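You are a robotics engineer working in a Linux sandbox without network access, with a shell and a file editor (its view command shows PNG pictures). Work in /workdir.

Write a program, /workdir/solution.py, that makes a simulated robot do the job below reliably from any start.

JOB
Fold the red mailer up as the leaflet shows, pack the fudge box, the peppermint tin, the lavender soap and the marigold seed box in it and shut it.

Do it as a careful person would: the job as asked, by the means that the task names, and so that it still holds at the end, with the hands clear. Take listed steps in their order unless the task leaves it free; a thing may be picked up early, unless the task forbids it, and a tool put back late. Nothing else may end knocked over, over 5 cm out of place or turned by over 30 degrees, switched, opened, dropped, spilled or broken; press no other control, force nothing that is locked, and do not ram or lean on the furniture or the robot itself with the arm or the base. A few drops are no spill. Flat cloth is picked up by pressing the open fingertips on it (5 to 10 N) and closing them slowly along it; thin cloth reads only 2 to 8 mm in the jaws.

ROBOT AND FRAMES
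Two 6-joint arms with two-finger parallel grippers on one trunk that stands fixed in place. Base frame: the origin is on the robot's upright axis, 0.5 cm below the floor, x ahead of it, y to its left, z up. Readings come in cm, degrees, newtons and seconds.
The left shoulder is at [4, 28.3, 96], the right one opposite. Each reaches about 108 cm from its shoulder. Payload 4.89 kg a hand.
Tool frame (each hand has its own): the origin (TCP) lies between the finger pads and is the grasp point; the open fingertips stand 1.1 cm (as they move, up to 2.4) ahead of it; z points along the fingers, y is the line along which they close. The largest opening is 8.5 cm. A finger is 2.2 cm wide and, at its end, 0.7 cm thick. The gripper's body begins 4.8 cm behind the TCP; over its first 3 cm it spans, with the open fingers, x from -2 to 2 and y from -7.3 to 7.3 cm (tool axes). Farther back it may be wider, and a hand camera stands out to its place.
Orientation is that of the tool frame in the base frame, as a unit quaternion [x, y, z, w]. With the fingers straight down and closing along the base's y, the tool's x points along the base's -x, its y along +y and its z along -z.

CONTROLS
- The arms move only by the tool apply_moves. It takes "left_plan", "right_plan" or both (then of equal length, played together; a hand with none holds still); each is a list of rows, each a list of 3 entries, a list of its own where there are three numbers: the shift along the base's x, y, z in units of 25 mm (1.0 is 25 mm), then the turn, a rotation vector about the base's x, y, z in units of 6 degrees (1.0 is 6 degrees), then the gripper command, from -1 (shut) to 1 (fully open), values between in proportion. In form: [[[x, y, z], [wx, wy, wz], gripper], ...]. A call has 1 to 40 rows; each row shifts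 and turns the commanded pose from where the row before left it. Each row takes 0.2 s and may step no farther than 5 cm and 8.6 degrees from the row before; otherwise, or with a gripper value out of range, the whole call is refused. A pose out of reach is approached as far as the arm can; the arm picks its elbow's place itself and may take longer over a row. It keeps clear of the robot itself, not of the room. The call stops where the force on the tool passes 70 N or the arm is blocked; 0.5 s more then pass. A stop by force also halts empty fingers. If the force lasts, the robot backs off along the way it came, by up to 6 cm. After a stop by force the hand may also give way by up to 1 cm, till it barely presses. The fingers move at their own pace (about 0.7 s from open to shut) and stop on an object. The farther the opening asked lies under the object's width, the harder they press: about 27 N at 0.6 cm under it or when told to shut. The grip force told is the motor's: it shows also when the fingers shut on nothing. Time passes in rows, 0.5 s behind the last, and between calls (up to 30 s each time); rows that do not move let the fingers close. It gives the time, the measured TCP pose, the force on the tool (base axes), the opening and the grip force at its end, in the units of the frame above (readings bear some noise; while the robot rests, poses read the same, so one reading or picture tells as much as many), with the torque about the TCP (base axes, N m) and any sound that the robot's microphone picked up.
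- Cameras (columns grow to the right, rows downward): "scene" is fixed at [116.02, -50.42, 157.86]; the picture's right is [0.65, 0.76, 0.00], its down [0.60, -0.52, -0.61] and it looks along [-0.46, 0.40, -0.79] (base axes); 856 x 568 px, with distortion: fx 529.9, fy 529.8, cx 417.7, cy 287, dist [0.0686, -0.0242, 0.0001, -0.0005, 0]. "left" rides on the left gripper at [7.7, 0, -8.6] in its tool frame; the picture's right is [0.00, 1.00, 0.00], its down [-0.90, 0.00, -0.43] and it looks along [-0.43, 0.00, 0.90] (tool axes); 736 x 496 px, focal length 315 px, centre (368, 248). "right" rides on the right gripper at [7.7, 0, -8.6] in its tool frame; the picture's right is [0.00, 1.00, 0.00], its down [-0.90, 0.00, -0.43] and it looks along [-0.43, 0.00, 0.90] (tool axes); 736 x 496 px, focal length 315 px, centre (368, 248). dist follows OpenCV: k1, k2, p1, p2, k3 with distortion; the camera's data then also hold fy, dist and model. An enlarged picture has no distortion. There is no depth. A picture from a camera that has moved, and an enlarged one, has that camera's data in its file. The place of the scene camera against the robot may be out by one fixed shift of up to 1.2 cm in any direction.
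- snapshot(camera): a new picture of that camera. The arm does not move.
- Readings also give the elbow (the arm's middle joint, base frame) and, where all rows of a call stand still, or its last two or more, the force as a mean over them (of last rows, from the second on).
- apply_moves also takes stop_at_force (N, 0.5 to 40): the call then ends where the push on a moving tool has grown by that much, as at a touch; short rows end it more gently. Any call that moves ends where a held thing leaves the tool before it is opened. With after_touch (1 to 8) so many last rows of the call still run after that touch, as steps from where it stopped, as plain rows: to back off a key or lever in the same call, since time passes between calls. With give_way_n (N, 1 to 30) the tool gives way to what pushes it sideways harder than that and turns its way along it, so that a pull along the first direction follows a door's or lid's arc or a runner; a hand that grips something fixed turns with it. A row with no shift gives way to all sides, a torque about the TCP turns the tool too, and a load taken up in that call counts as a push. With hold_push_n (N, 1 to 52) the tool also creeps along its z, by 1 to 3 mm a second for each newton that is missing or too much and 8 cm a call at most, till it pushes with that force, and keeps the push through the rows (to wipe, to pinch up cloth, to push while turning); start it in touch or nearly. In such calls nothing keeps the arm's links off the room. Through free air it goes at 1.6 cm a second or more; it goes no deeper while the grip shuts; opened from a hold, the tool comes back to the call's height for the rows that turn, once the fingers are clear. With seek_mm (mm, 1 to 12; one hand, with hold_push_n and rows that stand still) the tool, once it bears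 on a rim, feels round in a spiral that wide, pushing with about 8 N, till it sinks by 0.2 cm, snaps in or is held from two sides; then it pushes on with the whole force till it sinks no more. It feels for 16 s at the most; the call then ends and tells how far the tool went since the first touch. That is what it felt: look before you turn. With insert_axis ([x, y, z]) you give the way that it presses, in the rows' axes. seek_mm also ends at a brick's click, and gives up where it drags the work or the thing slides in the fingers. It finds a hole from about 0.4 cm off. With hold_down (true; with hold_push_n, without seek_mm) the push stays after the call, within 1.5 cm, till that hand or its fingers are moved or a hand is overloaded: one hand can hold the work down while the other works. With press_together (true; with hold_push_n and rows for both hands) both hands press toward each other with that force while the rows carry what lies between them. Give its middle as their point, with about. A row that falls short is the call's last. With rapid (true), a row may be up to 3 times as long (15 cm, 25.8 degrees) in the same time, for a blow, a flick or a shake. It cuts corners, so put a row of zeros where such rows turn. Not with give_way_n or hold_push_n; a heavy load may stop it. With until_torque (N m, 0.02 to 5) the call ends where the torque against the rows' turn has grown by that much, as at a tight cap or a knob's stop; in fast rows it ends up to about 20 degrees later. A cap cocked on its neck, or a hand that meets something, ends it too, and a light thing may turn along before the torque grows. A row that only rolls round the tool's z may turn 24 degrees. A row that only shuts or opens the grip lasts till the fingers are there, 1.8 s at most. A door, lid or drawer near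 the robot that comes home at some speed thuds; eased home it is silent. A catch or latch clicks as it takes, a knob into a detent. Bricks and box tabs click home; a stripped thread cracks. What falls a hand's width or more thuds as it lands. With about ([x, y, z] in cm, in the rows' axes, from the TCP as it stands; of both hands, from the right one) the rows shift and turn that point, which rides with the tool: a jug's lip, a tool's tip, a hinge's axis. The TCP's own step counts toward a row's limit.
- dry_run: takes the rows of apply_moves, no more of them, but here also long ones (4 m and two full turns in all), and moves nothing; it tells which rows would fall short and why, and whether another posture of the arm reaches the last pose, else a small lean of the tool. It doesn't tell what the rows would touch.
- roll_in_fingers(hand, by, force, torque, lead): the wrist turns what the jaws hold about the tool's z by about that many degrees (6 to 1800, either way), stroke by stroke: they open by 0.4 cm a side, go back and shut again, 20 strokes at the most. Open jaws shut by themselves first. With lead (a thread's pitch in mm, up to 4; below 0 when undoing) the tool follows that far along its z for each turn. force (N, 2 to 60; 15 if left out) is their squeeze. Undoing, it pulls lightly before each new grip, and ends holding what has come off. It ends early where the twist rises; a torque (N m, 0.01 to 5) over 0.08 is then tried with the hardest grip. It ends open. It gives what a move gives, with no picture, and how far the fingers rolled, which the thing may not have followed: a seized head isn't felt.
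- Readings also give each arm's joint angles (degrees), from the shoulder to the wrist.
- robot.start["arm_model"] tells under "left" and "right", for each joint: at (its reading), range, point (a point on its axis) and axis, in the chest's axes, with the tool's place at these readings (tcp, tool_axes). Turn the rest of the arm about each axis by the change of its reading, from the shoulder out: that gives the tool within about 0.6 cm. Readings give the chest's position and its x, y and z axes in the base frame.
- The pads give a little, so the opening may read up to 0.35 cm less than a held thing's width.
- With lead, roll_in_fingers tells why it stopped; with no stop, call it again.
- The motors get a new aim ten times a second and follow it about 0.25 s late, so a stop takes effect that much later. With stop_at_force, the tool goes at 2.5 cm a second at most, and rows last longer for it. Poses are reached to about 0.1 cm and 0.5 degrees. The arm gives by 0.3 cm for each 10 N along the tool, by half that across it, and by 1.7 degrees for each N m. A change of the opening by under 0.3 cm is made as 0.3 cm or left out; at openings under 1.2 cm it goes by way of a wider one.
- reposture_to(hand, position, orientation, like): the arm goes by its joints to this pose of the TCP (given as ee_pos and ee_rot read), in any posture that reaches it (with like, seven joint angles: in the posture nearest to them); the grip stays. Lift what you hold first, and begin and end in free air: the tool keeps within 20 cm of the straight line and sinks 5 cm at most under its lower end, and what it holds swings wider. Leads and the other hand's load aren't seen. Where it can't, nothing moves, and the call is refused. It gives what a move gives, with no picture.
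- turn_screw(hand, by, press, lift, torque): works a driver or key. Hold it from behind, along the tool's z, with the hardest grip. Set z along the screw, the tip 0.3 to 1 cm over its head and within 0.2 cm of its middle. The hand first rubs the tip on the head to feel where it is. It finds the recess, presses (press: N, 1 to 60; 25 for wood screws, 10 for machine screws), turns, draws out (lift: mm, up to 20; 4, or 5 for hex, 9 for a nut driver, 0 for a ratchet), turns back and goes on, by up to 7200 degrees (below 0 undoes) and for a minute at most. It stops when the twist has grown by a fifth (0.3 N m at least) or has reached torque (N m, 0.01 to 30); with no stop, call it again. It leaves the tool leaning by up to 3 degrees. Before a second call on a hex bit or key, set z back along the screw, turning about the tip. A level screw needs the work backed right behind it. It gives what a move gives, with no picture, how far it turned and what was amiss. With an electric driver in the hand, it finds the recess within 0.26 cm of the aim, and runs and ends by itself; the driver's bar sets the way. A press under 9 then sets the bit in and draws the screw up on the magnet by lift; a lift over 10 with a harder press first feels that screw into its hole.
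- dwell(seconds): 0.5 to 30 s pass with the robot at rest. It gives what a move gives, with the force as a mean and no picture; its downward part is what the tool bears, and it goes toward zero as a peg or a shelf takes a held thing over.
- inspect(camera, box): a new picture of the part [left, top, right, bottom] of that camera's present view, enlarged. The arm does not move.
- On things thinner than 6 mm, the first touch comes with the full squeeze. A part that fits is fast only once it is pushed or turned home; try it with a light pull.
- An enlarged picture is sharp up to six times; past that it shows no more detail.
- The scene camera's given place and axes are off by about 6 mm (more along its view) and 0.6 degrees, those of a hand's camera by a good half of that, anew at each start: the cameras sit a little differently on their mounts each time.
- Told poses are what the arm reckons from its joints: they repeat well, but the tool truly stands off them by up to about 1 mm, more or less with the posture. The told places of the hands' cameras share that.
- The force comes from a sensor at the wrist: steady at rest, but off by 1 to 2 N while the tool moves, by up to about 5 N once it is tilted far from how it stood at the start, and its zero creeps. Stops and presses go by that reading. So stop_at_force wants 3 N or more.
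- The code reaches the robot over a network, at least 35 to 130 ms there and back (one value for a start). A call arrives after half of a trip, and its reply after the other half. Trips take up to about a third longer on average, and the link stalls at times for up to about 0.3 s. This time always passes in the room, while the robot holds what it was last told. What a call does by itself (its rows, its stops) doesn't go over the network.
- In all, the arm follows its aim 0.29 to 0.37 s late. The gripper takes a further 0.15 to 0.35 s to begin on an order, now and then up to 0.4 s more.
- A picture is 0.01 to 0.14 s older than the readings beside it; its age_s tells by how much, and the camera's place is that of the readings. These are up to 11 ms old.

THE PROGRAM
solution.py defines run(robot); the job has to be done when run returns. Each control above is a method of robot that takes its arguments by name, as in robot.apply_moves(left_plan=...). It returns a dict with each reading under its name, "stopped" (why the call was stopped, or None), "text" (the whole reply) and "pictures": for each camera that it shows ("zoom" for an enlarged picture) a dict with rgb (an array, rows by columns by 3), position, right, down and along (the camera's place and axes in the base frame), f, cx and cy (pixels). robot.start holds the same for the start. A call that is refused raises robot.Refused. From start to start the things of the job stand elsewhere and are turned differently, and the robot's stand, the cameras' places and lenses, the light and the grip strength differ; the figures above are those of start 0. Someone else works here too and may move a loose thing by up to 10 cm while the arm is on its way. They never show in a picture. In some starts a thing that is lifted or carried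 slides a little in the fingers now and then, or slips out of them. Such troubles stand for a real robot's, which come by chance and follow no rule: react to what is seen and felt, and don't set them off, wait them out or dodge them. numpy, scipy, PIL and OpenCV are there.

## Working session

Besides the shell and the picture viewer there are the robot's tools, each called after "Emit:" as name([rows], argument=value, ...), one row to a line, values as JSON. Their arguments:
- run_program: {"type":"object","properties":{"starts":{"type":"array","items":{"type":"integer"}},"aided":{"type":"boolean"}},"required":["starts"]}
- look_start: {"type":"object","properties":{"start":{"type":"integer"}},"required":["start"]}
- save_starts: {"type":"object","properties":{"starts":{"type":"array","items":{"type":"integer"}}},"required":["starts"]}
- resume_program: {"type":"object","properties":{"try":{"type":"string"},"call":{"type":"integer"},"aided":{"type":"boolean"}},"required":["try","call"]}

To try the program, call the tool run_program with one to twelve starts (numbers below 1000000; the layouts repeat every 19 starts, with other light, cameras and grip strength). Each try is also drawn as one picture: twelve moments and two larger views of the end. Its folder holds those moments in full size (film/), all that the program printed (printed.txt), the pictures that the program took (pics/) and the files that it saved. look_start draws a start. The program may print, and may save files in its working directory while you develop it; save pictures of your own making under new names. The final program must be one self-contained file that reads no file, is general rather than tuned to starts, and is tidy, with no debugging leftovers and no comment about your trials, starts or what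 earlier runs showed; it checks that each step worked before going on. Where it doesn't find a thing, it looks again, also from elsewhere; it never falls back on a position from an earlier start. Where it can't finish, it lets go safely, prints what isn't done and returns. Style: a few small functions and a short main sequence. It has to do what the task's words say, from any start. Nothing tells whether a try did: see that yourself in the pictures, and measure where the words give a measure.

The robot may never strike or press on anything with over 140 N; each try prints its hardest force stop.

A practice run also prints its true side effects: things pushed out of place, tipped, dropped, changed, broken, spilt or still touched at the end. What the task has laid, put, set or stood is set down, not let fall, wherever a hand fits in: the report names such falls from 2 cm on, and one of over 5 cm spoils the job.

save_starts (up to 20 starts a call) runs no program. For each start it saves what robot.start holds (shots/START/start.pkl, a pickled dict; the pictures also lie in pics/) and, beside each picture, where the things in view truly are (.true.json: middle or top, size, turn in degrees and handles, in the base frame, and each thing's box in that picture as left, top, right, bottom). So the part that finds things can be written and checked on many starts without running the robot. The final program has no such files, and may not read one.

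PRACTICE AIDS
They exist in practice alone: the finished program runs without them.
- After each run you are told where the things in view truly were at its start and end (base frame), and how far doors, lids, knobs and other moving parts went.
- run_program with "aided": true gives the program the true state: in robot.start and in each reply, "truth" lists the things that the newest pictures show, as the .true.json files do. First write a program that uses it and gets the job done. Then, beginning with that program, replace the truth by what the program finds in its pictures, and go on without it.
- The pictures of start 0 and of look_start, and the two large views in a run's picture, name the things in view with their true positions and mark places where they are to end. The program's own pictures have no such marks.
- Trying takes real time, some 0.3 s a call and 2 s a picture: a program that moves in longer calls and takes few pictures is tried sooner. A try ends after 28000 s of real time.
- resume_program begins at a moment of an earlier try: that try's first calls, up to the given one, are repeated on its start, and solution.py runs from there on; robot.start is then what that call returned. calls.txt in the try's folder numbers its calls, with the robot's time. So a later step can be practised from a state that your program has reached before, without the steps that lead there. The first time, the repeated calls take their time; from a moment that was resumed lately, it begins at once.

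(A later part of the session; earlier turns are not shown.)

Emit:
run_program(starts=[256,243,246,259,261,262,265,268,269,272,275,278], aided=true)

```text
start 256: the program ran to its end; ended at 1433 s after 787 calls; force stops 0; side effects: none; picture: runs/100_start256/film.png
truly, at the start (base frame, cm): red mailer middle [70.5, -40.2, 74.7], turned -123.0 degrees; fudge box middle [79.7, 3.7, 75.6], turned 54.0 degrees; red mailer inside top [70.8, -40.4, 74.8], turned -123.0 degrees; peppermint tin middle [75.8, -5.4, 75.5], turned -6.0 degrees; lavender soap middle [73.3, -66.4, 75.5], turned -54.0 degrees; marigold seed box middle [71.6, -81.5, 75.4], turned -171.0 degrees; red mailer right front ear middle [56.9, -45.1, 74.7], turned to -0.0 degrees (shut 90.0, open 0.0); red mailer right inner wall middle [59.8, -56.4, 74.7], turned to 0.0 degrees (shut 90.0, open 0.0); red mailer right wall top middle [61.7, -53.6, 74.7], turned to 0.0 degrees (shut 90.0, open 0.0); red mailer right outer wall middle [63.6, -50.7, 74.7], turned to -0.0 degrees (shut 90.0, open 0.0); red mailer front wall middle [63.1, -35.4, 74.7], turned to 0.0 degrees (shut 90.0, open 0.0); red mailer left front ear middle [69.5, -25.9, 74.7], turned to -0.0 degrees (shut 90.0, open 0.0); red mailer right back ear middle [71.4, -54.6, 74.7], turned to 0.0 degrees (shut 90.0, open 0.0)
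truly, at the end (base frame, cm): red mailer right wall top middle [67.0, -35.4, 81.0], turned to 91.6 degrees (shut 90.0, open 0.0); red mailer right lid wing middle [67.5, -34.6, 78.4], turned to 91.3 degrees (shut 90.0, open 0.0); red mailer right outer wall middle [66.9, -35.7, 77.8], turned to 89.6 degrees (shut 90.0, open 0.0); red mailer right inner wall middle [67.2, -35.0, 77.9], turned to 87.7 degrees (shut 90.0, open 0.0); red mailer lid middle [70.5, -27.1, 80.7], turned to 91.5 degrees (shut 90.0, open 0.0); red mailer front wall middle [65.3, -24.8, 77.8], turned to 89.4 degrees (shut 90.0, open 0.0); red mailer tuck flap middle [65.5, -25.0, 77.7], turned to 88.1 degrees (shut 90.0, open 0.0)
truly, parts that move: red mailer right front ear turns from 90 (shut) to 0 (open) degrees: -0 at the start, -56 to 160 on the way, 89.5 at the end; red mailer right inner wall turns from 90 (shut) to 0 (open) degrees: 0 at the start, 0 to 110 on the way, 87.7 at the end; red mailer right wall top turns from 90 (shut) to 0 (open) degrees: 0 at the start, -0.3 to 98.2 on the way, 91.6 at the end; red mailer right outer wall turns from 90 (shut) to 0 (open) degrees: -0 at the start, -0.8 to 90.4 on the way, 89.6 at the end; red mailer front wall turns from 90 (shut) to 0 (open) degrees: 0 at the start, 0 to 154.3 on the way, 89.4 at the end; red mailer left front ear turns from 90 (shut) to 0 (open) degrees: -0 at the start, -56 to 158.7 on the way, 89.5 at the end; red mailer right back ear turns from 90 (shut) to 0 (open) degrees: 0 at the start, -63.7 to 149 on the way, 89.5 at the end; red mailer back wall turns from 90 (shut) to 0 (open) degrees: -0 at the start, -0 to 158 on the way, 90.9 at the end

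start 243: the program ran to its end; ended at 1536 s after 841 calls; force stops 0; side effects: none; picture: runs/100_start243/film.png
truly, at the start (base frame, cm): red mailer middle [67.7, -5.6, 73.7], turned -9.0 degrees; fudge box middle [41.2, -14.4, 74.5], turned 69.0 degrees; red mailer inside top [67.8, -5.2, 73.8], turned -9.0 degrees; peppermint tin middle [40.9, 14.2, 74.4], turned 110.0 degrees; lavender soap middle [102.8, 0.6, 74.5], turned -70.0 degrees; marigold seed box middle [95.5, 11.9, 74.4], turned 49.0 degrees; red mailer left lid wing middle [59.9, 13.3, 73.7], turned to 0.0 degrees (shut 90.0, open 0.0); red mailer left back ear middle [57.6, 4.7, 73.7], turned to 0.0 degrees (shut 90.0, open 0.0); mailer leaflet middle [68.4, 38.2, 86.8], turned 4.0 degrees; red mailer lid middle [70.3, 11.7, 73.7], turned to -0.0 degrees (shut 90.0, open 0.0); red mailer tuck flap middle [71.6, 19.8, 73.7], turned to -0.0 degrees (shut 90.0, open 0.0); red mailer left inner wall middle [48.5, -2.6, 73.7], turned to 0.0 degrees (shut 90.0, open 0.0); red mailer left wall top middle [51.9, -3.2, 73.7], turned to 0.0 degrees (shut 90.0, open 0.0); red mailer left outer wall middle [55.3, -3.7, 73.7], turned to -0.0 degrees (shut 90.0, open 0.0); red mailer back wall middle [69.0, 3.1, 73.7], turned to -0.0 degrees (shut 90.0, open 0.0); red mailer right lid wing middle [80.7, 10.1, 73.7], turned to 0.0 degrees (shut 90.0, open 0.0)
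truly, at the end (base frame, cm): mailer leaflet middle [68.4, 38.2, 86.8], turned 4.0 degrees
truly, parts that move: red mailer left lid wing turns from 90 (shut) to 0 (open) degrees: 0 at the start, 0 to 161.3 on the way, 92.6 at the end; red mailer left back ear turns from 90 (shut) to 0 (open) degrees: 0 at the start, -56.3 to 150.1 on the way, 89.5 at the end; red mailer lid turns from 90 (shut) to 0 (open) degrees: -0 at the start, -5.9 to 91.3 on the way, 91.3 at the end; red mailer tuck flap turns from 90 (shut) to 0 (open) degrees: -0 at the start, -0 to 113.9 on the way, 88.3 at the end; red mailer left inner wall turns from 90 (shut) to 0 (open) degrees: 0 at the start, 0 to 102.5 on the way, 86 at the end; red mailer left wall top turns from 90 (shut) to 0 (open) degrees: 0 at the start, -0.1 to 98.2 on the way, 93.4 at the end; red mailer left outer wall turns from 90 (shut) to 0 (open) degrees: -0 at the start, -0 to 90.3 on the way, 89.6 at the end; red mailer back wall turns from 90 (shut) to 0 (open) degrees: -0 at the start, -0 to 155.2 on the way, 91.1 at the end

start 246: the program ran to its end; ended at 1569 s after 837 calls; force stops 0; side effects: none; picture: runs/100_start246/film.png
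truly, at the start (base frame, cm): red mailer middle [61.7, -35.9, 74.0], turned -56.0 degrees; fudge box middle [35.1, -15.0, 74.8], turned 168.0 degrees; red mailer inside top [62.1, -35.6, 74.1], turned -56.0 degrees; peppermint tin middle [44.7, 0.7, 74.8], turned 1.0 degrees; lavender soap middle [92.7, -58.3, 74.8], turned 131.0 degrees; marigold seed box middle [90.3, -36.5, 74.7], turned -142.0 degrees; red mailer right front ear middle [61.1, -50.2, 74.0], turned to -0.0 degrees (shut 90.0, open 0.0); red mailer front wall middle [54.5, -40.8, 74.0], turned to 0.0 degrees (shut 90.0, open 0.0); red mailer right outer wall middle [68.8, -46.2, 74.0], turned to -0.0 degrees (shut 90.0, open 0.0); red mailer left lid wing middle [70.2, -17.3, 74.0], turned to 0.0 degrees (shut 90.0, open 0.0); red mailer right wall top middle [70.7, -49.1, 74.0], turned to 0.0 degrees (shut 90.0, open 0.0); red mailer left back ear middle [62.4, -21.5, 74.0], turned to 0.0 degrees (shut 90.0, open 0.0); red mailer right inner wall middle [72.7, -51.9, 74.0], turned to 0.0 degrees (shut 90.0, open 0.0); red mailer left front ear middle [48.1, -31.3, 74.0], turned to -0.0 degrees (shut 90.0, open 0.0); red mailer left inner wall middle [50.8, -19.8, 74.0], turned to 0.0 degrees (shut 90.0, open 0.0); mailer leaflet middle [90.6, -5.9, 87.1], turned -47.0 degrees
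truly, at the end (base frame, cm): 
truly, parts that move: red mailer right front ear turns from 90 (shut) to 0 (open) degrees: -0 at the start, -59.9 to 160.9 on the way, 89.5 at the end; red mailer front wall turns from 90 (shut) to 0 (open) degrees: 0 at the start, 0 to 155.4 on the way, 89.3 at the end; red mailer right outer wall turns from 90 (shut) to 0 (open) degrees: -0 at the start, -0.5 to 90.4 on the way, 89.6 at the end; red mailer left lid wing turns from 90 (shut) to 0 (open) degrees: 0 at the start, 0 to 161.4 on the way, 93.9 at the end; red mailer right wall top turns from 90 (shut) to 0 (open) degrees: 0 at the start, -0.4 to 97.6 on the way, 91.9 at the end; red mailer left back ear turns from 90 (shut) to 0 (open) degrees: 0 at the start, -49.4 to 141 on the way, 89.5 at the end; red mailer right inner wall turns from 90 (shut) to 0 (open) degrees: 0 at the start, 0 to 109.9 on the way, 87.5 at the end; red mailer left front ear turns from 90 (shut) to 0 (open) degrees: -0 at the start, -59.9 to 162.1 on the way, 89.5 at the end

start 259: the program ran to its end; ended at 1489 s after 837 calls; force stops 0; side effects: none; picture: runs/100_start259/film.png
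truly, at the start (base frame, cm): red mailer middle [64.2, -28.5, 74.2], turned 15.0 degrees; fudge box middle [44.6, -4.8, 75.0], turned -112.0 degrees; red mailer inside top [64.0, -28.1, 74.4], turned 15.0 degrees; peppermint tin middle [32.0, -23.0, 75.0], turned -24.0 degrees; lavender soap middle [94.2, -35.1, 75.1], turned 33.0 degrees; marigold seed box middle [103.3, -9.2, 74.9], turned -49.0 degrees; red mailer left front ear middle [55.3, -39.8, 74.2], turned to -0.0 degrees (shut 90.0, open 0.0); mailer leaflet middle [67.0, 15.2, 87.3], turned -5.0 degrees; red mailer left wall top middle [48.7, -32.6, 74.2], turned to 0.0 degrees (shut 90.0, open 0.0); red mailer left inner wall middle [45.4, -33.5, 74.2], turned to 0.0 degrees (shut 90.0, open 0.0); red mailer left outer wall middle [52.1, -31.7, 74.2], turned to -0.0 degrees (shut 90.0, open 0.0); red mailer front wall middle [66.4, -37.0, 74.2], turned to 0.0 degrees (shut 90.0, open 0.0); red mailer tuck flap middle [57.5, -3.6, 74.2], turned to -0.0 degrees (shut 90.0, open 0.0); red mailer left back ear middle [50.8, -23.1, 74.2], turned to 0.0 degrees (shut 90.0, open 0.0); red mailer lid middle [59.6, -11.6, 74.2], turned to -0.0 degrees (shut 90.0, open 0.0); red mailer right lid wing middle [69.8, -8.9, 74.2], turned to 0.0 degrees (shut 90.0, open 0.0)
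truly, at the end (base frame, cm): note d piano key middle [61.7, 47.1, 74.9], turned -96.0 degrees; black piano key middle [63.6, 41.4, 75.4], turned -96.0 degrees; note a piano key middle [62.2, 52.4, 74.9], turned -96.0 degrees; black piano key middle [65.2, 57.6, 75.4], turned -96.0 degrees
truly, parts that move: red mailer left front ear turns from 90 (shut) to 0 (open) degrees: -0 at the start, -60 to 157.6 on the way, 89.5 at the end; red mailer left wall top turns from 90 (shut) to 0 (open) degrees: 0 at the start, 0 to 98.3 on the way, 91.9 at the end; red mailer left inner wall turns from 90 (shut) to 0 (open) degrees: 0 at the start, 0 to 109.7 on the way, 87.4 at the end; red mailer left outer wall turns from 90 (shut) to 0 (open) degrees: -0 at the start, -0 to 90.4 on the way, 89.6 at the end; red mailer front wall turns from 90 (shut) to 0 (open) degrees: 0 at the start, 0 to 155.4 on the way, 89.3 at the end; red mailer tuck flap turns from 90 (shut) to 0 (open) degrees: -0 at the start, -0 to 115.4 on the way, 88.2 at the end; red mailer left back ear turns from 90 (shut) to 0 (open) degrees: 0 at the start, -55.8 to 149.5 on the way, 89.5 at the end; red mailer lid turns from 90 (shut) to 0 (open) degrees: -0 at the start, -4.7 to 91.3 on the way, 91.3 at the end

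start 261: the program ran to its end; ended at 1366 s after 744 calls; force stops 0; side effects: none; picture: runs/100_start261/film.png
truly, at the start (base frame, cm): red mailer middle [58.1, -49.9, 75.0], turned -31.0 degrees; fudge box middle [46.5, -18.3, 75.9], turned 9.0 degrees; red mailer inside top [58.3, -49.6, 75.1], turned -31.0 degrees; peppermint tin middle [57.1, -20.5, 75.7], turned 172.0 degrees; lavender soap middle [93.9, -58.4, 75.9], turned -160.0 degrees; marigold seed box middle [77.4, -76.0, 75.7], turned -101.0 degrees; red mailer left front ear middle [43.8, -51.5, 75.0], turned to -0.0 degrees (shut 90.0, open 0.0); red mailer left wall top middle [44.4, -41.8, 75.0], turned to 0.0 degrees (shut 90.0, open 0.0); red mailer left outer wall middle [47.4, -43.6, 75.0], turned to -0.0 degrees (shut 90.0, open 0.0); red mailer left inner wall middle [41.4, -40.0, 75.0], turned to 0.0 degrees (shut 90.0, open 0.0); red mailer front wall middle [53.7, -57.5, 75.0], turned to 0.0 degrees (shut 90.0, open 0.0); red mailer left back ear middle [52.7, -36.6, 75.0], turned to 0.0 degrees (shut 90.0, open 0.0); red mailer back wall middle [62.6, -42.3, 75.0], turned to -0.0 degrees (shut 90.0, open 0.0); red mailer left lid wing middle [58.0, -29.5, 75.0], turned to 0.0 degrees (shut 90.0, open 0.0); red mailer right front ear middle [63.6, -63.2, 75.0], turned to -0.0 degrees (shut 90.0, open 0.0); red mailer right outer wall middle [68.9, -56.3, 75.0], turned to -0.0 degrees (shut 90.0, open 0.0)
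truly, at the end (base frame, cm): red mailer right wall top middle [56.3, -18.7, 81.3], turned to 88.3 degrees (shut 90.0, open 0.0); red mailer right outer wall middle [56.3, -19.0, 78.2], turned to 89.6 degrees (shut 90.0, open 0.0); red mailer right lid wing middle [56.4, -17.7, 78.7], turned to 92.5 degrees (shut 90.0, open 0.0); red mailer right inner wall middle [56.3, -18.3, 78.2], turned to 91.1 degrees (shut 90.0, open 0.0)
truly, parts that move: red mailer left front ear turns from 90 (shut) to 0 (open) degrees: -0 at the start, -63.9 to 158 on the way, 89.5 at the end; red mailer left wall top turns from 90 (shut) to 0 (open) degrees: 0 at the start, -0.5 to 98.3 on the way, 94.9 at the end; red mailer left outer wall turns from 90 (shut) to 0 (open) degrees: -0 at the start, -0 to 90.4 on the way, 89.6 at the end; red mailer left inner wall turns from 90 (shut) to 0 (open) degrees: 0 at the start, -0.7 to 110.4 on the way, 84.9 at the end; red mailer front wall turns from 90 (shut) to 0 (open) degrees: 0 at the start, 0 to 156.6 on the way, 89.4 at the end; red mailer left back ear turns from 90 (shut) to 0 (open) degrees: 0 at the start, -51.9 to 146.7 on the way, 89.5 at the end; red mailer back wall turns from 90 (shut) to 0 (open) degrees: -0 at the start, -0 to 154.1 on the way, 91 at the end; red mailer left lid wing turns from 90 (shut) to 0 (open) degrees: 0 at the start, 0 to 164.8 on the way, 95.2 at the end

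start 262: the program ran to its end; ended at 1342 s after 704 calls; force stops 0; side effects: none; picture: runs/100_start262/film.png
truly, at the start (base frame, cm): red mailer middle [67.7, -5.6, 73.7], turned -9.0 degrees; fudge box middle [41.2, -14.4, 74.5], turned 69.0 degrees; red mailer inside top [67.8, -5.2, 73.8], turned -9.0 degrees; peppermint tin middle [40.9, 14.2, 74.4], turned 110.0 degrees; lavender soap middle [102.8, 0.6, 74.5], turned -70.0 degrees; marigold seed box middle [95.5, 11.9, 74.4], turned 49.0 degrees; red mailer left lid wing middle [59.9, 13.3, 73.7], turned to 0.0 degrees (shut 90.0, open 0.0); mailer leaflet middle [68.4, 38.2, 86.8], turned 4.0 degrees; red mailer left back ear middle [57.6, 4.7, 73.7], turned to 0.0 degrees (shut 90.0, open 0.0); red mailer tuck flap middle [71.6, 19.8, 73.7], turned to -0.0 degrees (shut 90.0, open 0.0); red mailer lid middle [70.3, 11.7, 73.7], turned to -0.0 degrees (shut 90.0, open 0.0); red mailer left inner wall middle [48.5, -2.6, 73.7], turned to 0.0 degrees (shut 90.0, open 0.0); red mailer left wall top middle [51.9, -3.2, 73.7], turned to 0.0 degrees (shut 90.0, open 0.0); red mailer back wall middle [69.0, 3.1, 73.7], turned to -0.0 degrees (shut 90.0, open 0.0); red mailer left outer wall middle [55.3, -3.7, 73.7], turned to -0.0 degrees (shut 90.0, open 0.0); red mailer front wall middle [66.4, -14.2, 73.7], turned to 0.0 degrees (shut 90.0, open 0.0)
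truly, at the end (base frame, cm): mailer leaflet middle [68.4, 38.2, 86.8], turned 4.0 degrees
truly, parts that move: red mailer left lid wing turns from 90 (shut) to 0 (open) degrees: 0 at the start, 0 to 163.3 on the way, 93.2 at the end; red mailer left back ear turns from 90 (shut) to 0 (open) degrees: 0 at the start, -67.5 to 146.6 on the way, 89.5 at the end; red mailer tuck flap turns from 90 (shut) to 0 (open) degrees: -0 at the start, -0 to 115.6 on the way, 88.2 at the end; red mailer lid turns from 90 (shut) to 0 (open) degrees: -0 at the start, -11.9 to 91.4 on the way, 91.4 at the end; red mailer left inner wall turns from 90 (shut) to 0 (open) degrees: 0 at the start, 0 to 108.5 on the way, 86.6 at the end; red mailer left wall top turns from 90 (shut) to 0 (open) degrees: 0 at the start, 0 to 98.3 on the way, 92.8 at the end; red mailer back wall turns from 90 (shut) to 0 (open) degrees: -0 at the start, -0 to 159.1 on the way, 91 at the end; red mailer left outer wall turns from 90 (shut) to 0 (open) degrees: -0 at the start, -0 to 90.4 on the way, 89.6 at the end

start 265: the program ran to its end; ended at 926 s after 527 calls; force stops 0; side effects: none; picture: runs/100_start265/film.png
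truly, at the start (base frame, cm): red mailer middle [61.7, -35.9, 74.0], turned -56.0 degrees; fudge box middle [35.1, -15.0, 74.8], turned 168.0 degrees; red mailer inside top [62.1, -35.6, 74.1], turned -56.0 degrees; peppermint tin middle [44.7, 0.7, 74.8], turned 1.0 degrees; lavender soap middle [92.7, -58.3, 74.8], turned 131.0 degrees; marigold seed box middle [90.3, -36.5, 74.7], turned -142.0 degrees; red mailer left lid wing middle [70.2, -17.3, 74.0], turned to 0.0 degrees (shut 90.0, open 0.0); mailer leaflet middle [90.6, -5.9, 87.1], turned -47.0 degrees; red mailer left back ear middle [62.4, -21.5, 74.0], turned to 0.0 degrees (shut 90.0, open 0.0); red mailer left inner wall middle [50.8, -19.8, 74.0], turned to 0.0 degrees (shut 90.0, open 0.0); red mailer left wall top middle [52.7, -22.7, 74.0], turned to 0.0 degrees (shut 90.0, open 0.0); red mailer left outer wall middle [54.7, -25.5, 74.0], turned to -0.0 degrees (shut 90.0, open 0.0); red mailer right front ear middle [61.1, -50.2, 74.0], turned to -0.0 degrees (shut 90.0, open 0.0); red mailer tuck flap middle [83.0, -21.4, 74.0], turned to -0.0 degrees (shut 90.0, open 0.0); red mailer lid middle [76.1, -26.0, 74.0], turned to -0.0 degrees (shut 90.0, open 0.0); red mailer front wall middle [54.5, -40.8, 74.0], turned to 0.0 degrees (shut 90.0, open 0.0)
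truly, at the end (base frame, cm): red mailer middle [56.4, 12.2, 74.0], turned -125.0 degrees; fudge box middle [70.1, 12.9, 74.8], turned -25.0 degrees; red mailer inside top [56.7, 12.0, 74.1], turned -125.0 degrees; peppermint tin middle [83.9, -27.1, 74.8], turned 10.0 degrees; lavender soap middle [92.7, -58.3, 74.8], turned 131.0 degrees; marigold seed box middle [98.3, -41.0, 74.7], turned -179.0 degrees; red mailer left front ear middle [58.9, 21.4, 77.0], turned to 89.0 degrees (shut 90.0, open 0.0)
truly, parts that move: red mailer left lid wing turns from 90 (shut) to 0 (open) degrees: 0 at the start, -2.3 to 0.2 on the way, -0.8 at the end; red mailer left back ear turns from 90 (shut) to 0 (open) degrees: 0 at the start, -56.7 to 149.3 on the way, 84.4 at the end; red mailer left inner wall turns from 90 (shut) to 0 (open) degrees: 0 at the start, 0 to 0.6 on the way, 0.4 at the end; red mailer left wall top turns from 90 (shut) to 0 (open) degrees: 0 at the start, -0.4 to 0 on the way, -0.3 at the end; red mailer left outer wall turns from 90 (shut) to 0 (open) degrees: -0 at the start, -0.3 to 2.6 on the way, 0.1 at the end; red mailer right front ear turns from 90 (shut) to 0 (open) degrees: -0 at the start, -61.2 to -0 on the way, -31.6 at the end; red mailer tuck flap turns from 90 (shut) to 0 (open) degrees: -0 at the start, -0 to 1.9 on the way, 0.7 at the end; red mailer lid turns from 90 (shut) to 0 (open) degrees: -0 at the start, -9.9 to 8.7 on the way, -0.1 at the end
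Stopped because the fudge box was not found. Not done: the right ears, raising the right side, raising the left side, locking the right side, locking the left side, the right lid wing, the left lid wing, the tuck flap, packing the fudge box, packing the peppermint tin, packing the lavender soap, packing the marigold seed box, shutting the lid.

start 268: the program ran to its end; ended at 1473 s after 814 calls; force stops 0; side effects: none; picture: runs/100_start268/film.png
truly, at the start (base frame, cm): red mailer middle [69.4, -14.2, 74.6], turned -43.0 degrees; fudge box middle [42.9, 11.1, 75.5], turned 129.0 degrees; red mailer inside top [69.7, -14.0, 74.8], turned -43.0 degrees; peppermint tin middle [68.3, 14.9, 75.3], turned -149.0 degrees; lavender soap middle [91.8, -31.9, 75.4], turned -92.0 degrees; marigold seed box middle [103.8, -39.2, 75.4], turned 35.0 degrees; red mailer left lid wing middle [73.7, 5.7, 74.6], turned to 0.0 degrees (shut 90.0, open 0.0); red mailer front wall middle [63.4, -20.6, 74.6], turned to 0.0 degrees (shut 90.0, open 0.0); red mailer left back ear middle [66.9, -0.1, 74.6], turned to 0.0 degrees (shut 90.0, open 0.0); red mailer right front ear middle [71.9, -28.4, 74.6], turned to -0.0 degrees (shut 90.0, open 0.0); red mailer left inner wall middle [55.2, -1.0, 74.6], turned to 0.0 degrees (shut 90.0, open 0.0); red mailer left front ear middle [55.1, -12.7, 74.6], turned to -0.0 degrees (shut 90.0, open 0.0); red mailer left wall top middle [57.7, -3.3, 74.6], turned to 0.0 degrees (shut 90.0, open 0.0); red mailer left outer wall middle [60.3, -5.7, 74.6], turned to -0.0 degrees (shut 90.0, open 0.0); red mailer tuck flap middle [87.0, 4.5, 74.6], turned to -0.0 degrees (shut 90.0, open 0.0); red mailer lid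 middle [81.3, -1.5, 74.6], turned to -0.0 degrees (shut 90.0, open 0.0)
truly, at the end (base frame, cm): 
truly, parts that move: red mailer left lid wing turns from 90 (shut) to 0 (open) degrees: 0 at the start, 0 to 160.4 on the way, 91.9 at the end; red mailer front wall turns from 90 (shut) to 0 (open) degrees: 0 at the start, 0 to 155.4 on the way, 89.4 at the end; red mailer left back ear turns from 90 (shut) to 0 (open) degrees: 0 at the start, -54.6 to 145 on the way, 89.5 at the end; red mailer right front ear turns from 90 (shut) to 0 (open) degrees: -0 at the start, -60 to 159.4 on the way, 89.5 at the end; red mailer left inner wall turns from 90 (shut) to 0 (open) degrees: 0 at the start, 0 to 109.7 on the way, 87.1 at the end; red mailer left front ear turns from 90 (shut) to 0 (open) degrees: -0 at the start, -60 to 157.5 on the way, 89.5 at the end; red mailer left wall top turns from 90 (shut) to 0 (open) degrees: 0 at the start, 0 to 98.3 on the way, 92.3 at the end; red mailer left outer wall turns from 90 (shut) to 0 (open) degrees: -0 at the start, -0 to 90.4 on the way, 89.6 at the end

start 269: the program ran to its end; ended at 1415 s after 784 calls; force stops 0; side effects: none; picture: runs/100_start269/film.png
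truly, at the start (base frame, cm): red mailer middle [69.7, -4.1, 73.7], turned -1.0 degrees; fudge box middle [33.9, -8.0, 74.6], turned -54.0 degrees; red mailer inside top [69.7, -3.7, 73.9], turned -1.0 degrees; peppermint tin middle [49.2, 14.8, 74.5], turned -118.0 degrees; lavender soap middle [89.2, -14.9, 74.6], turned -79.0 degrees; marigold seed box middle [101.6, 2.8, 74.4], turned -19.0 degrees; mailer leaflet middle [79.2, 35.0, 86.9], turned -4.0 degrees; red mailer tuck flap middle [70.1, 21.6, 73.7], turned to -0.0 degrees (shut 90.0, open 0.0); red mailer lid middle [70.0, 13.4, 73.7], turned to -0.0 degrees (shut 90.0, open 0.0); red mailer right lid wing middle [80.5, 13.2, 73.7], turned to 0.0 degrees (shut 90.0, open 0.0); red mailer front wall middle [69.5, -12.8, 73.7], turned to 0.0 degrees (shut 90.0, open 0.0); red mailer left lid wing middle [59.5, 13.6, 73.7], turned to 0.0 degrees (shut 90.0, open 0.0); red mailer right front ear middle [81.0, -13.0, 73.7], turned to -0.0 degrees (shut 90.0, open 0.0); red mailer left front ear middle [58.0, -12.5, 73.7], turned to -0.0 degrees (shut 90.0, open 0.0); red mailer back wall middle [69.8, 4.7, 73.7], turned to -0.0 degrees (shut 90.0, open 0.0); red mailer right back ear middle [81.3, 4.4, 73.7], turned to 0.0 degrees (shut 90.0, open 0.0)
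truly, at the end (base frame, cm): mailer leaflet middle [79.2, 35.0, 86.9], turned -4.0 degrees
truly, parts that move: red mailer tuck flap turns from 90 (shut) to 0 (open) degrees: -0 at the start, -0 to 115.2 on the way, 88.3 at the end; red mailer lid turns from 90 (shut) to 0 (open) degrees: -0 at the start, -4.2 to 91.3 on the way, 91.3 at the end; red mailer right lid wing turns from 90 (shut) to 0 (open) degrees: 0 at the start, 0 to 161.9 on the way, 92.5 at the end; red mailer front wall turns from 90 (shut) to 0 (open) degrees: 0 at the start, 0 to 155 on the way, 89.3 at the end; red mailer left lid wing turns from 90 (shut) to 0 (open) degrees: 0 at the start, 0 to 161 on the way, 92.1 at the end; red mailer right front ear turns from 90 (shut) to 0 (open) degrees: -0 at the start, -58.6 to 157.6 on the way, 89.5 at the end; red mailer left front ear turns from 90 (shut) to 0 (open) degrees: -0 at the start, -58.6 to 157.6 on the way, 89.5 at the end; red mailer back wall turns from 90 (shut) to 0 (open) degrees: -0 at the start, -0 to 155.1 on the way, 91.1 at the end

start 272: the program ran to its end; ended at 1646 s after 867 calls; force stops 0; side effects: gift fudge broken; picture: runs/100_start272/film.png
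truly, at the start (base frame, cm): red mailer middle [70.0, -5.0, 75.1], turned -19.0 degrees; fudge box middle [45.5, 1.7, 75.9], turned 76.0 degrees; red mailer inside top [70.1, -4.7, 75.2], turned -19.0 degrees; peppermint tin middle [39.9, -15.2, 75.8], turned -154.0 degrees; lavender soap middle [97.3, -1.5, 76.0], turned -21.0 degrees; marigold seed box middle [94.3, 13.2, 75.9], turned 13.0 degrees; mailer leaflet middle [72.7, 34.2, 88.2], turned 4.0 degrees; red mailer left lid wing middle [65.6, 14.9, 75.1], turned to 0.0 degrees (shut 90.0, open 0.0); red mailer left back ear middle [61.9, 6.8, 75.1], turned to 0.0 degrees (shut 90.0, open 0.0); red mailer front wall middle [67.2, -13.3, 75.1], turned to 0.0 degrees (shut 90.0, open 0.0); red mailer left inner wall middle [51.6, 1.2, 75.1], turned to 0.0 degrees (shut 90.0, open 0.0); red mailer left wall top middle [54.8, 0.1, 75.1], turned to 0.0 degrees (shut 90.0, open 0.0); red mailer lid middle [75.6, 11.5, 75.1], turned to -0.0 degrees (shut 90.0, open 0.0); red mailer tuck flap middle [78.2, 19.3, 75.1], turned to -0.0 degrees (shut 90.0, open 0.0); red mailer right front ear middle [78.1, -16.9, 75.1], turned to -0.0 degrees (shut 90.0, open 0.0); red mailer left outer wall middle [58.1, -1.0, 75.1], turned to -0.0 degrees (shut 90.0, open 0.0)
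truly, at the end (base frame, cm): mailer leaflet middle [72.7, 34.2, 88.2], turned 4.0 degrees; black piano key middle [56.6, 59.6, 76.3], turned -84.0 degrees; note d piano key middle [53.5, 64.7, 75.7], turned -84.0 degrees
truly, parts that move: red mailer left lid wing turns from 90 (shut) to 0 (open) degrees: 0 at the start, 0 to 161.7 on the way, 92.7 at the end; red mailer left back ear turns from 90 (shut) to 0 (open) degrees: 0 at the start, -58 to 144.7 on the way, 89.5 at the end; red mailer front wall turns from 90 (shut) to 0 (open) degrees: 0 at the start, 0 to 156.3 on the way, 89.5 at the end; red mailer left inner wall turns from 90 (shut) to 0 (open) degrees: 0 at the start, 0 to 109.8 on the way, 86.4 at the end; red mailer left wall top turns from 90 (shut) to 0 (open) degrees: 0 at the start, 0 to 98 on the way, 93 at the end; red mailer lid turns from 90 (shut) to 0 (open) degrees: -0 at the start, -10.2 to 91.5 on the way, 91.5 at the end; red mailer tuck flap turns from 90 (shut) to 0 (open) degrees: -0 at the start, -0 to 118.8 on the way, 88.1 at the end; red mailer right front ear turns from 90 (shut) to 0 (open) degrees: -0 at the start, -62.9 to 160.8 on the way, 89.5 at the end

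start 275: the program ran to its end; ended at 1527 s after 793 calls; force stops 0; side effects: none; picture: runs/100_start275/film.png
truly, at the start (base frame, cm): red mailer middle [70.5, -40.2, 74.7], turned -123.0 degrees; fudge box middle [79.7, 3.7, 75.6], turned 54.0 degrees; red mailer inside top [70.8, -40.4, 74.8], turned -123.0 degrees; peppermint tin middle [75.8, -5.4, 75.5], turned -6.0 degrees; lavender soap middle [73.3, -66.4, 75.5], turned -54.0 degrees; marigold seed box middle [71.6, -81.5, 75.4], turned -171.0 degrees; red mailer right front ear middle [56.9, -45.1, 74.7], turned to -0.0 degrees (shut 90.0, open 0.0); red mailer right inner wall middle [59.8, -56.4, 74.7], turned to 0.0 degrees (shut 90.0, open 0.0); red mailer right wall top middle [61.7, -53.6, 74.7], turned to 0.0 degrees (shut 90.0, open 0.0); red mailer right outer wall middle [63.6, -50.7, 74.7], turned to -0.0 degrees (shut 90.0, open 0.0); red mailer front wall middle [63.1, -35.4, 74.7], turned to 0.0 degrees (shut 90.0, open 0.0); red mailer right back ear middle [71.4, -54.6, 74.7], turned to 0.0 degrees (shut 90.0, open 0.0); red mailer left front ear middle [69.5, -25.9, 74.7], turned to -0.0 degrees (shut 90.0, open 0.0); red mailer back wall middle [77.8, -45.1, 74.7], turned to -0.0 degrees (shut 90.0, open 0.0); red mailer right lid wing middle [79.3, -58.6, 74.7], turned to 0.0 degrees (shut 90.0, open 0.0)
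truly, at the end (base frame, cm): red mailer right wall top middle [66.0, -35.1, 81.0], turned to 91.1 degrees (shut 90.0, open 0.0); red mailer right lid wing middle [66.5, -34.4, 78.4], turned to 91.1 degrees (shut 90.0, open 0.0); red mailer right outer wall middle [65.9, -35.4, 77.8], turned to 89.6 degrees (shut 90.0, open 0.0); red mailer right inner wall middle [66.2, -34.8, 77.9], turned to 88.3 degrees (shut 90.0, open 0.0); red mailer lid middle [70.0, -27.0, 80.7], turned to 91.3 degrees (shut 90.0, open 0.0); red mailer front wall middle [64.8, -24.5, 77.8], turned to 89.3 degrees (shut 90.0, open 0.0); red mailer tuck flap middle [65.1, -24.6, 77.7], turned to 88.3 degrees (shut 90.0, open 0.0)
truly, parts that move: red mailer right front ear turns from 90 (shut) to 0 (open) degrees: -0 at the start, -60.4 to 161 on the way, 89.5 at the end; red mailer right inner wall turns from 90 (shut) to 0 (open) degrees: 0 at the start, 0 to 109.4 on the way, 88.3 at the end; red mailer right wall top turns from 90 (shut) to 0 (open) degrees: 0 at the start, -0.4 to 94.5 on the way, 91.1 at the end; red mailer right outer wall turns from 90 (shut) to 0 (open) degrees: -0 at the start, -0.5 to 90.4 on the way, 89.6 at the end; red mailer front wall turns from 90 (shut) to 0 (open) degrees: 0 at the start, 0 to 155.6 on the way, 89.3 at the end; red mailer right back ear turns from 90 (shut) to 0 (open) degrees: 0 at the start, -48.4 to 146.5 on the way, 89.5 at the end; red mailer left front ear turns from 90 (shut) to 0 (open) degrees: -0 at the start, -60.4 to 161 on the way, 90 at the end; red mailer back wall turns from 90 (shut) to 0 (open) degrees: -0 at the start, -0 to 153.3 on the way, 91.1 at the end

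start 278: the program ran to its end; ended at 1487 s after 837 calls; force stops 0; side effects: none; picture: runs/100_start278/film.png
truly, at the start (base frame, cm): red mailer middle [64.1, -28.5, 74.2], turned 15.0 degrees; fudge box middle [44.6, -4.8, 75.0], turned -112.0 degrees; red mailer inside top [64.0, -28.1, 74.4], turned 15.0 degrees; peppermint tin middle [32.0, -23.0, 75.0], turned -24.0 degrees; lavender soap middle [94.2, -35.1, 75.1], turned 33.0 degrees; marigold seed box middle [103.3, -9.3, 74.9], turned -49.0 degrees; mailer leaflet middle [67.0, 15.1, 87.3], turned -5.0 degrees; red mailer left front ear middle [55.3, -39.8, 74.2], turned to -0.0 degrees (shut 90.0, open 0.0); red mailer front wall middle [66.4, -37.0, 74.2], turned to 0.0 degrees (shut 90.0, open 0.0); red mailer left outer wall middle [52.1, -31.7, 74.2], turned to -0.0 degrees (shut 90.0, open 0.0); red mailer left wall top middle [48.7, -32.6, 74.2], turned to 0.0 degrees (shut 90.0, open 0.0); red mailer tuck flap middle [57.5, -3.7, 74.2], turned to -0.0 degrees (shut 90.0, open 0.0); red mailer right front ear middle [77.5, -33.9, 74.2], turned to -0.0 degrees (shut 90.0, open 0.0); red mailer left inner wall middle [45.4, -33.5, 74.2], turned to 0.0 degrees (shut 90.0, open 0.0); red mailer right outer wall middle [76.2, -25.3, 74.2], turned to -0.0 degrees (shut 90.0, open 0.0); red mailer left back ear middle [50.8, -23.1, 74.2], turned to 0.0 degrees (shut 90.0, open 0.0)
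truly, at the end (base frame, cm): note d piano key middle [61.7, 47.0, 74.9], turned -96.0 degrees; black piano key middle [63.6, 41.4, 75.4], turned -96.0 degrees; note a piano key middle [62.3, 52.4, 74.9], turned -96.0 degrees; black piano key middle [65.3, 57.5, 75.4], turned -96.0 degrees
truly, parts that move: red mailer left front ear turns from 90 (shut) to 0 (open) degrees: -0 at the start, -58.9 to 158 on the way, 89.5 at the end; red mailer front wall turns from 90 (shut) to 0 (open) degrees: 0 at the start, 0 to 155.1 on the way, 89.4 at the end; red mailer left outer wall turns from 90 (shut) to 0 (open) degrees: -0 at the start, -0 to 90.4 on the way, 89.6 at the end; red mailer left wall top turns from 90 (shut) to 0 (open) degrees: 0 at the start, 0 to 98.1 on the way, 89.8 at the end; red mailer tuck flap turns from 90 (shut) to 0 (open) degrees: -0 at the start, -0 to 116 on the way, 88.1 at the end; red mailer right front ear turns from 90 (shut) to 0 (open) degrees: -0 at the start, -58.9 to 160.1 on the way, 89.5 at the end; red mailer left inner wall turns from 90 (shut) to 0 (open) degrees: 0 at the start, 0 to 109.9 on the way, 89.5 at the end; red mailer right outer wall turns from 90 (shut) to 0 (open) degrees: -0 at the start, -0.9 to 90.4 on the way, 89.6 at the end
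```

```bash
cd /workdir; cat runs/100_start265/log.txt | cut -c1-220 | tail -50; ls runs/100_start265/pics | tail -40
```

```text
  loc 243 p46 fold_back/get_under 0.2 n151 e[1 1 0] 0 
  loc 257 p49 measure 0.1 n239 e[0 0 0] 0 bw=92 lbe=-28 rbe=-57
  meas 257 p49 back:93 | 
  loc 263 p52 measure 0.1 n285 e[ 0 -1  0] 0 rbe=-28
  meas 263 p52 back:93 front:87 | 
#3 the left ears call 263 t=453
  place 7 [60.2  0.3] -61
  sight p53 peppe True [44.8  0.6] 2 e[-1.  1.] -1 ds[-0.4 -0.1 -0. ] tilt0
  sight p54 fudge True [54.3  9.3] 46 e[ 0. -0.] -0 ds[-0.3 -0.2  0. ] tilt0
  loc 362 p57 hold_at/pinch 0.1 n201 e[1 0 0] 0 
  loc 387 p60 measure 0.1 n453 e[0 0 0] 0 bw=79 lbe=85 lfe=93
  meas 387 p60 back ear:84 front ear:84 back:78 front:90 | 
#4 the right ears call 387 t=678
  place 2 [58.2 -1.8] -61
  sight p61 fudge False [70.  12.9] 156 e[0. 0.] -1 ds[-0.3 -0.2  0. ] tilt0
  sight p62 fudge False [70.  12.9] 156 e[0. 0.] -1 ds[-0.3 -0.2  0. ] tilt0
  sight p65 fudge True [70.1 13.3] 138 e[-2.  3.] 17 ds[-1.3  0.  -0.2] tilt0
  sight p66 fudge False [70.1 13.3] 138 e[-2.  3.] 17 ds[-1.3  0.  -0.2] tilt0
  sight p67 fudge False [70.1 13.3] 138 e[-2.  3.] 17 ds[-1.3  0.  -0.2] tilt0
  sight p70 fudge True [70.  13.3] 138 e[-2.  3.] 17 ds[-1.3 -0.  -0.2] tilt0
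  sight p71 fudge True [69.8 13.1] 157 e[-3.  1.] -2 ds[ 0.3 -0.7  0.3] tilt0
  sight p72 fudge False [69.8 13.1] 157 e[-4.  0.] -2 ds[ 0.3 -0.7  0.3] tilt0
  sight p73 fudge False [69.8 13.1] 157 e[-4.  0.] -2 ds[ 0.3 -0.7  0.3] tilt0
  sight p76 fudge False [69.8 13.1] 157 e[-4.  0.] -2 ds[ 0.3 -0.7  0.3] tilt0
  sight p79 fudge False [69.8 13.1] 157 e[-4.  0.] -2 ds[ 0.3 -0.7  0.3] tilt0
  sight p82 fudge False [69.8 13.1] 157 e[-4.  0.] -2 ds[ 0.3 -0.7  0.3] tilt0
  sight p85 fudge False [69.8 13.1] 157 e[-4.  0.] -2 ds[ 0.3 -0.7  0.3] tilt0
  TROUBLE 448 the fudge box was not found ['ear_stage', 'hold_at', 'clear_zone', 'move_aside', 'pick_up', 'search']
  loc 458 p91 measure 20.7 n94 e[-3  3  0] -7 bw=66 lfe=89
  meas 458 p91 back ear:-6 front ear:-42 back:66 front:90 | 
#4 the right ears call 458 t=809
  place 5 [53.9 -1.9] -76
  sight p92 fudge False [69.8 13.1] 157 e[-4.  0.] -2 ds[ 0.3 -0.7  0.3] tilt0
  sight p95 fudge False [69.8 13.1] 157 e[-4.  0.] -2 ds[ 0.3 -0.7  0.3] tilt0
  sight p98 fudge False [69.8 13.1] 157 e[-4.  0.] -2 ds[ 0.3 -0.7  0.3] tilt0
  sight p101 fudge False [69.8 13.1] 157 e[-4.  0.] -2 ds[ 0.3 -0.7  0.3] tilt0
  sight p104 fudge False [69.8 13.1] 157 e[-4.  0.] -2 ds[ 0.3 -0.7  0.3] tilt0
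  TROUBLE 487 the fudge box was not found ['ear_stage', 'hold_at', 'clear_zone', 'move_aside', 'pick_up', 'search']
  loc 494 p107 measure 1.7 n379 e[ 0 -1  0] -0 
  meas 494 p107 back ear:-6 front ear:-39 back:66 front:93 | 
#4 the right ears call 494 t=868
  place 5 [54.5 -1.8] -77
  sight p108 fudge False [69.8 13.1] 157 e[-4.  0.] -2 ds[ 0.3 -0.7  0.3] tilt0
  sight p111 fudge False [69.8 13.1] 157 e[-4.  0.] -2 ds[ 0.3 -0.7  0.3] tilt0
  sight p114 fudge False [69.8 13.1] 157 e[-4.  0.] -2 ds[ 0.3 -0.7  0.3] tilt0
  sight p117 fudge False [69.8 13.1] 157 e[-4.  0.] -2 ds[ 0.3 -0.7  0.3] tilt0
  sight p120 fudge False [69.8 13.1] 157 e[-4.  0.] -2 ds[ 0.3 -0.7  0.3] tilt0
  TROUBLE 523 the fudge box was not found ['ear_stage', 'hold_at', 'clear_zone', 'move_aside', 'pick_up', 'search']
PRINT Stopped because the fudge box was not found. Not done: the right ears, raising the right side, raising the left side, locking the right side, locking the left side, the right lid wing, the left lid wing, the tuck f
END 527 t=926 bw=66 fw=89 lbe=84 lfe=89 rbe=-28 rfe=-32
522_right.json
522_right.png
527_scene.json
527_scene.png
528_left.json
528_left.png
529_right.json
529_right.png
534_scene.json
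534_scene.png
535_left.json
535_left.png
536_right.json
536_right.png
539_left.json
539_left.png
542_scene.json
542_scene.png
543_left.json
543_left.png
544_right.json
544_right.png
549_scene.json
549_scene.png
550_left.json
550_left.png
551_right.json
551_right.png
556_scene.json
556_scene.png
557_left.json
557_left.png
558_right.json
558_right.png
563_scene.json
563_scene.png
564_left.json
564_left.png
565_right.json
565_right.png
```

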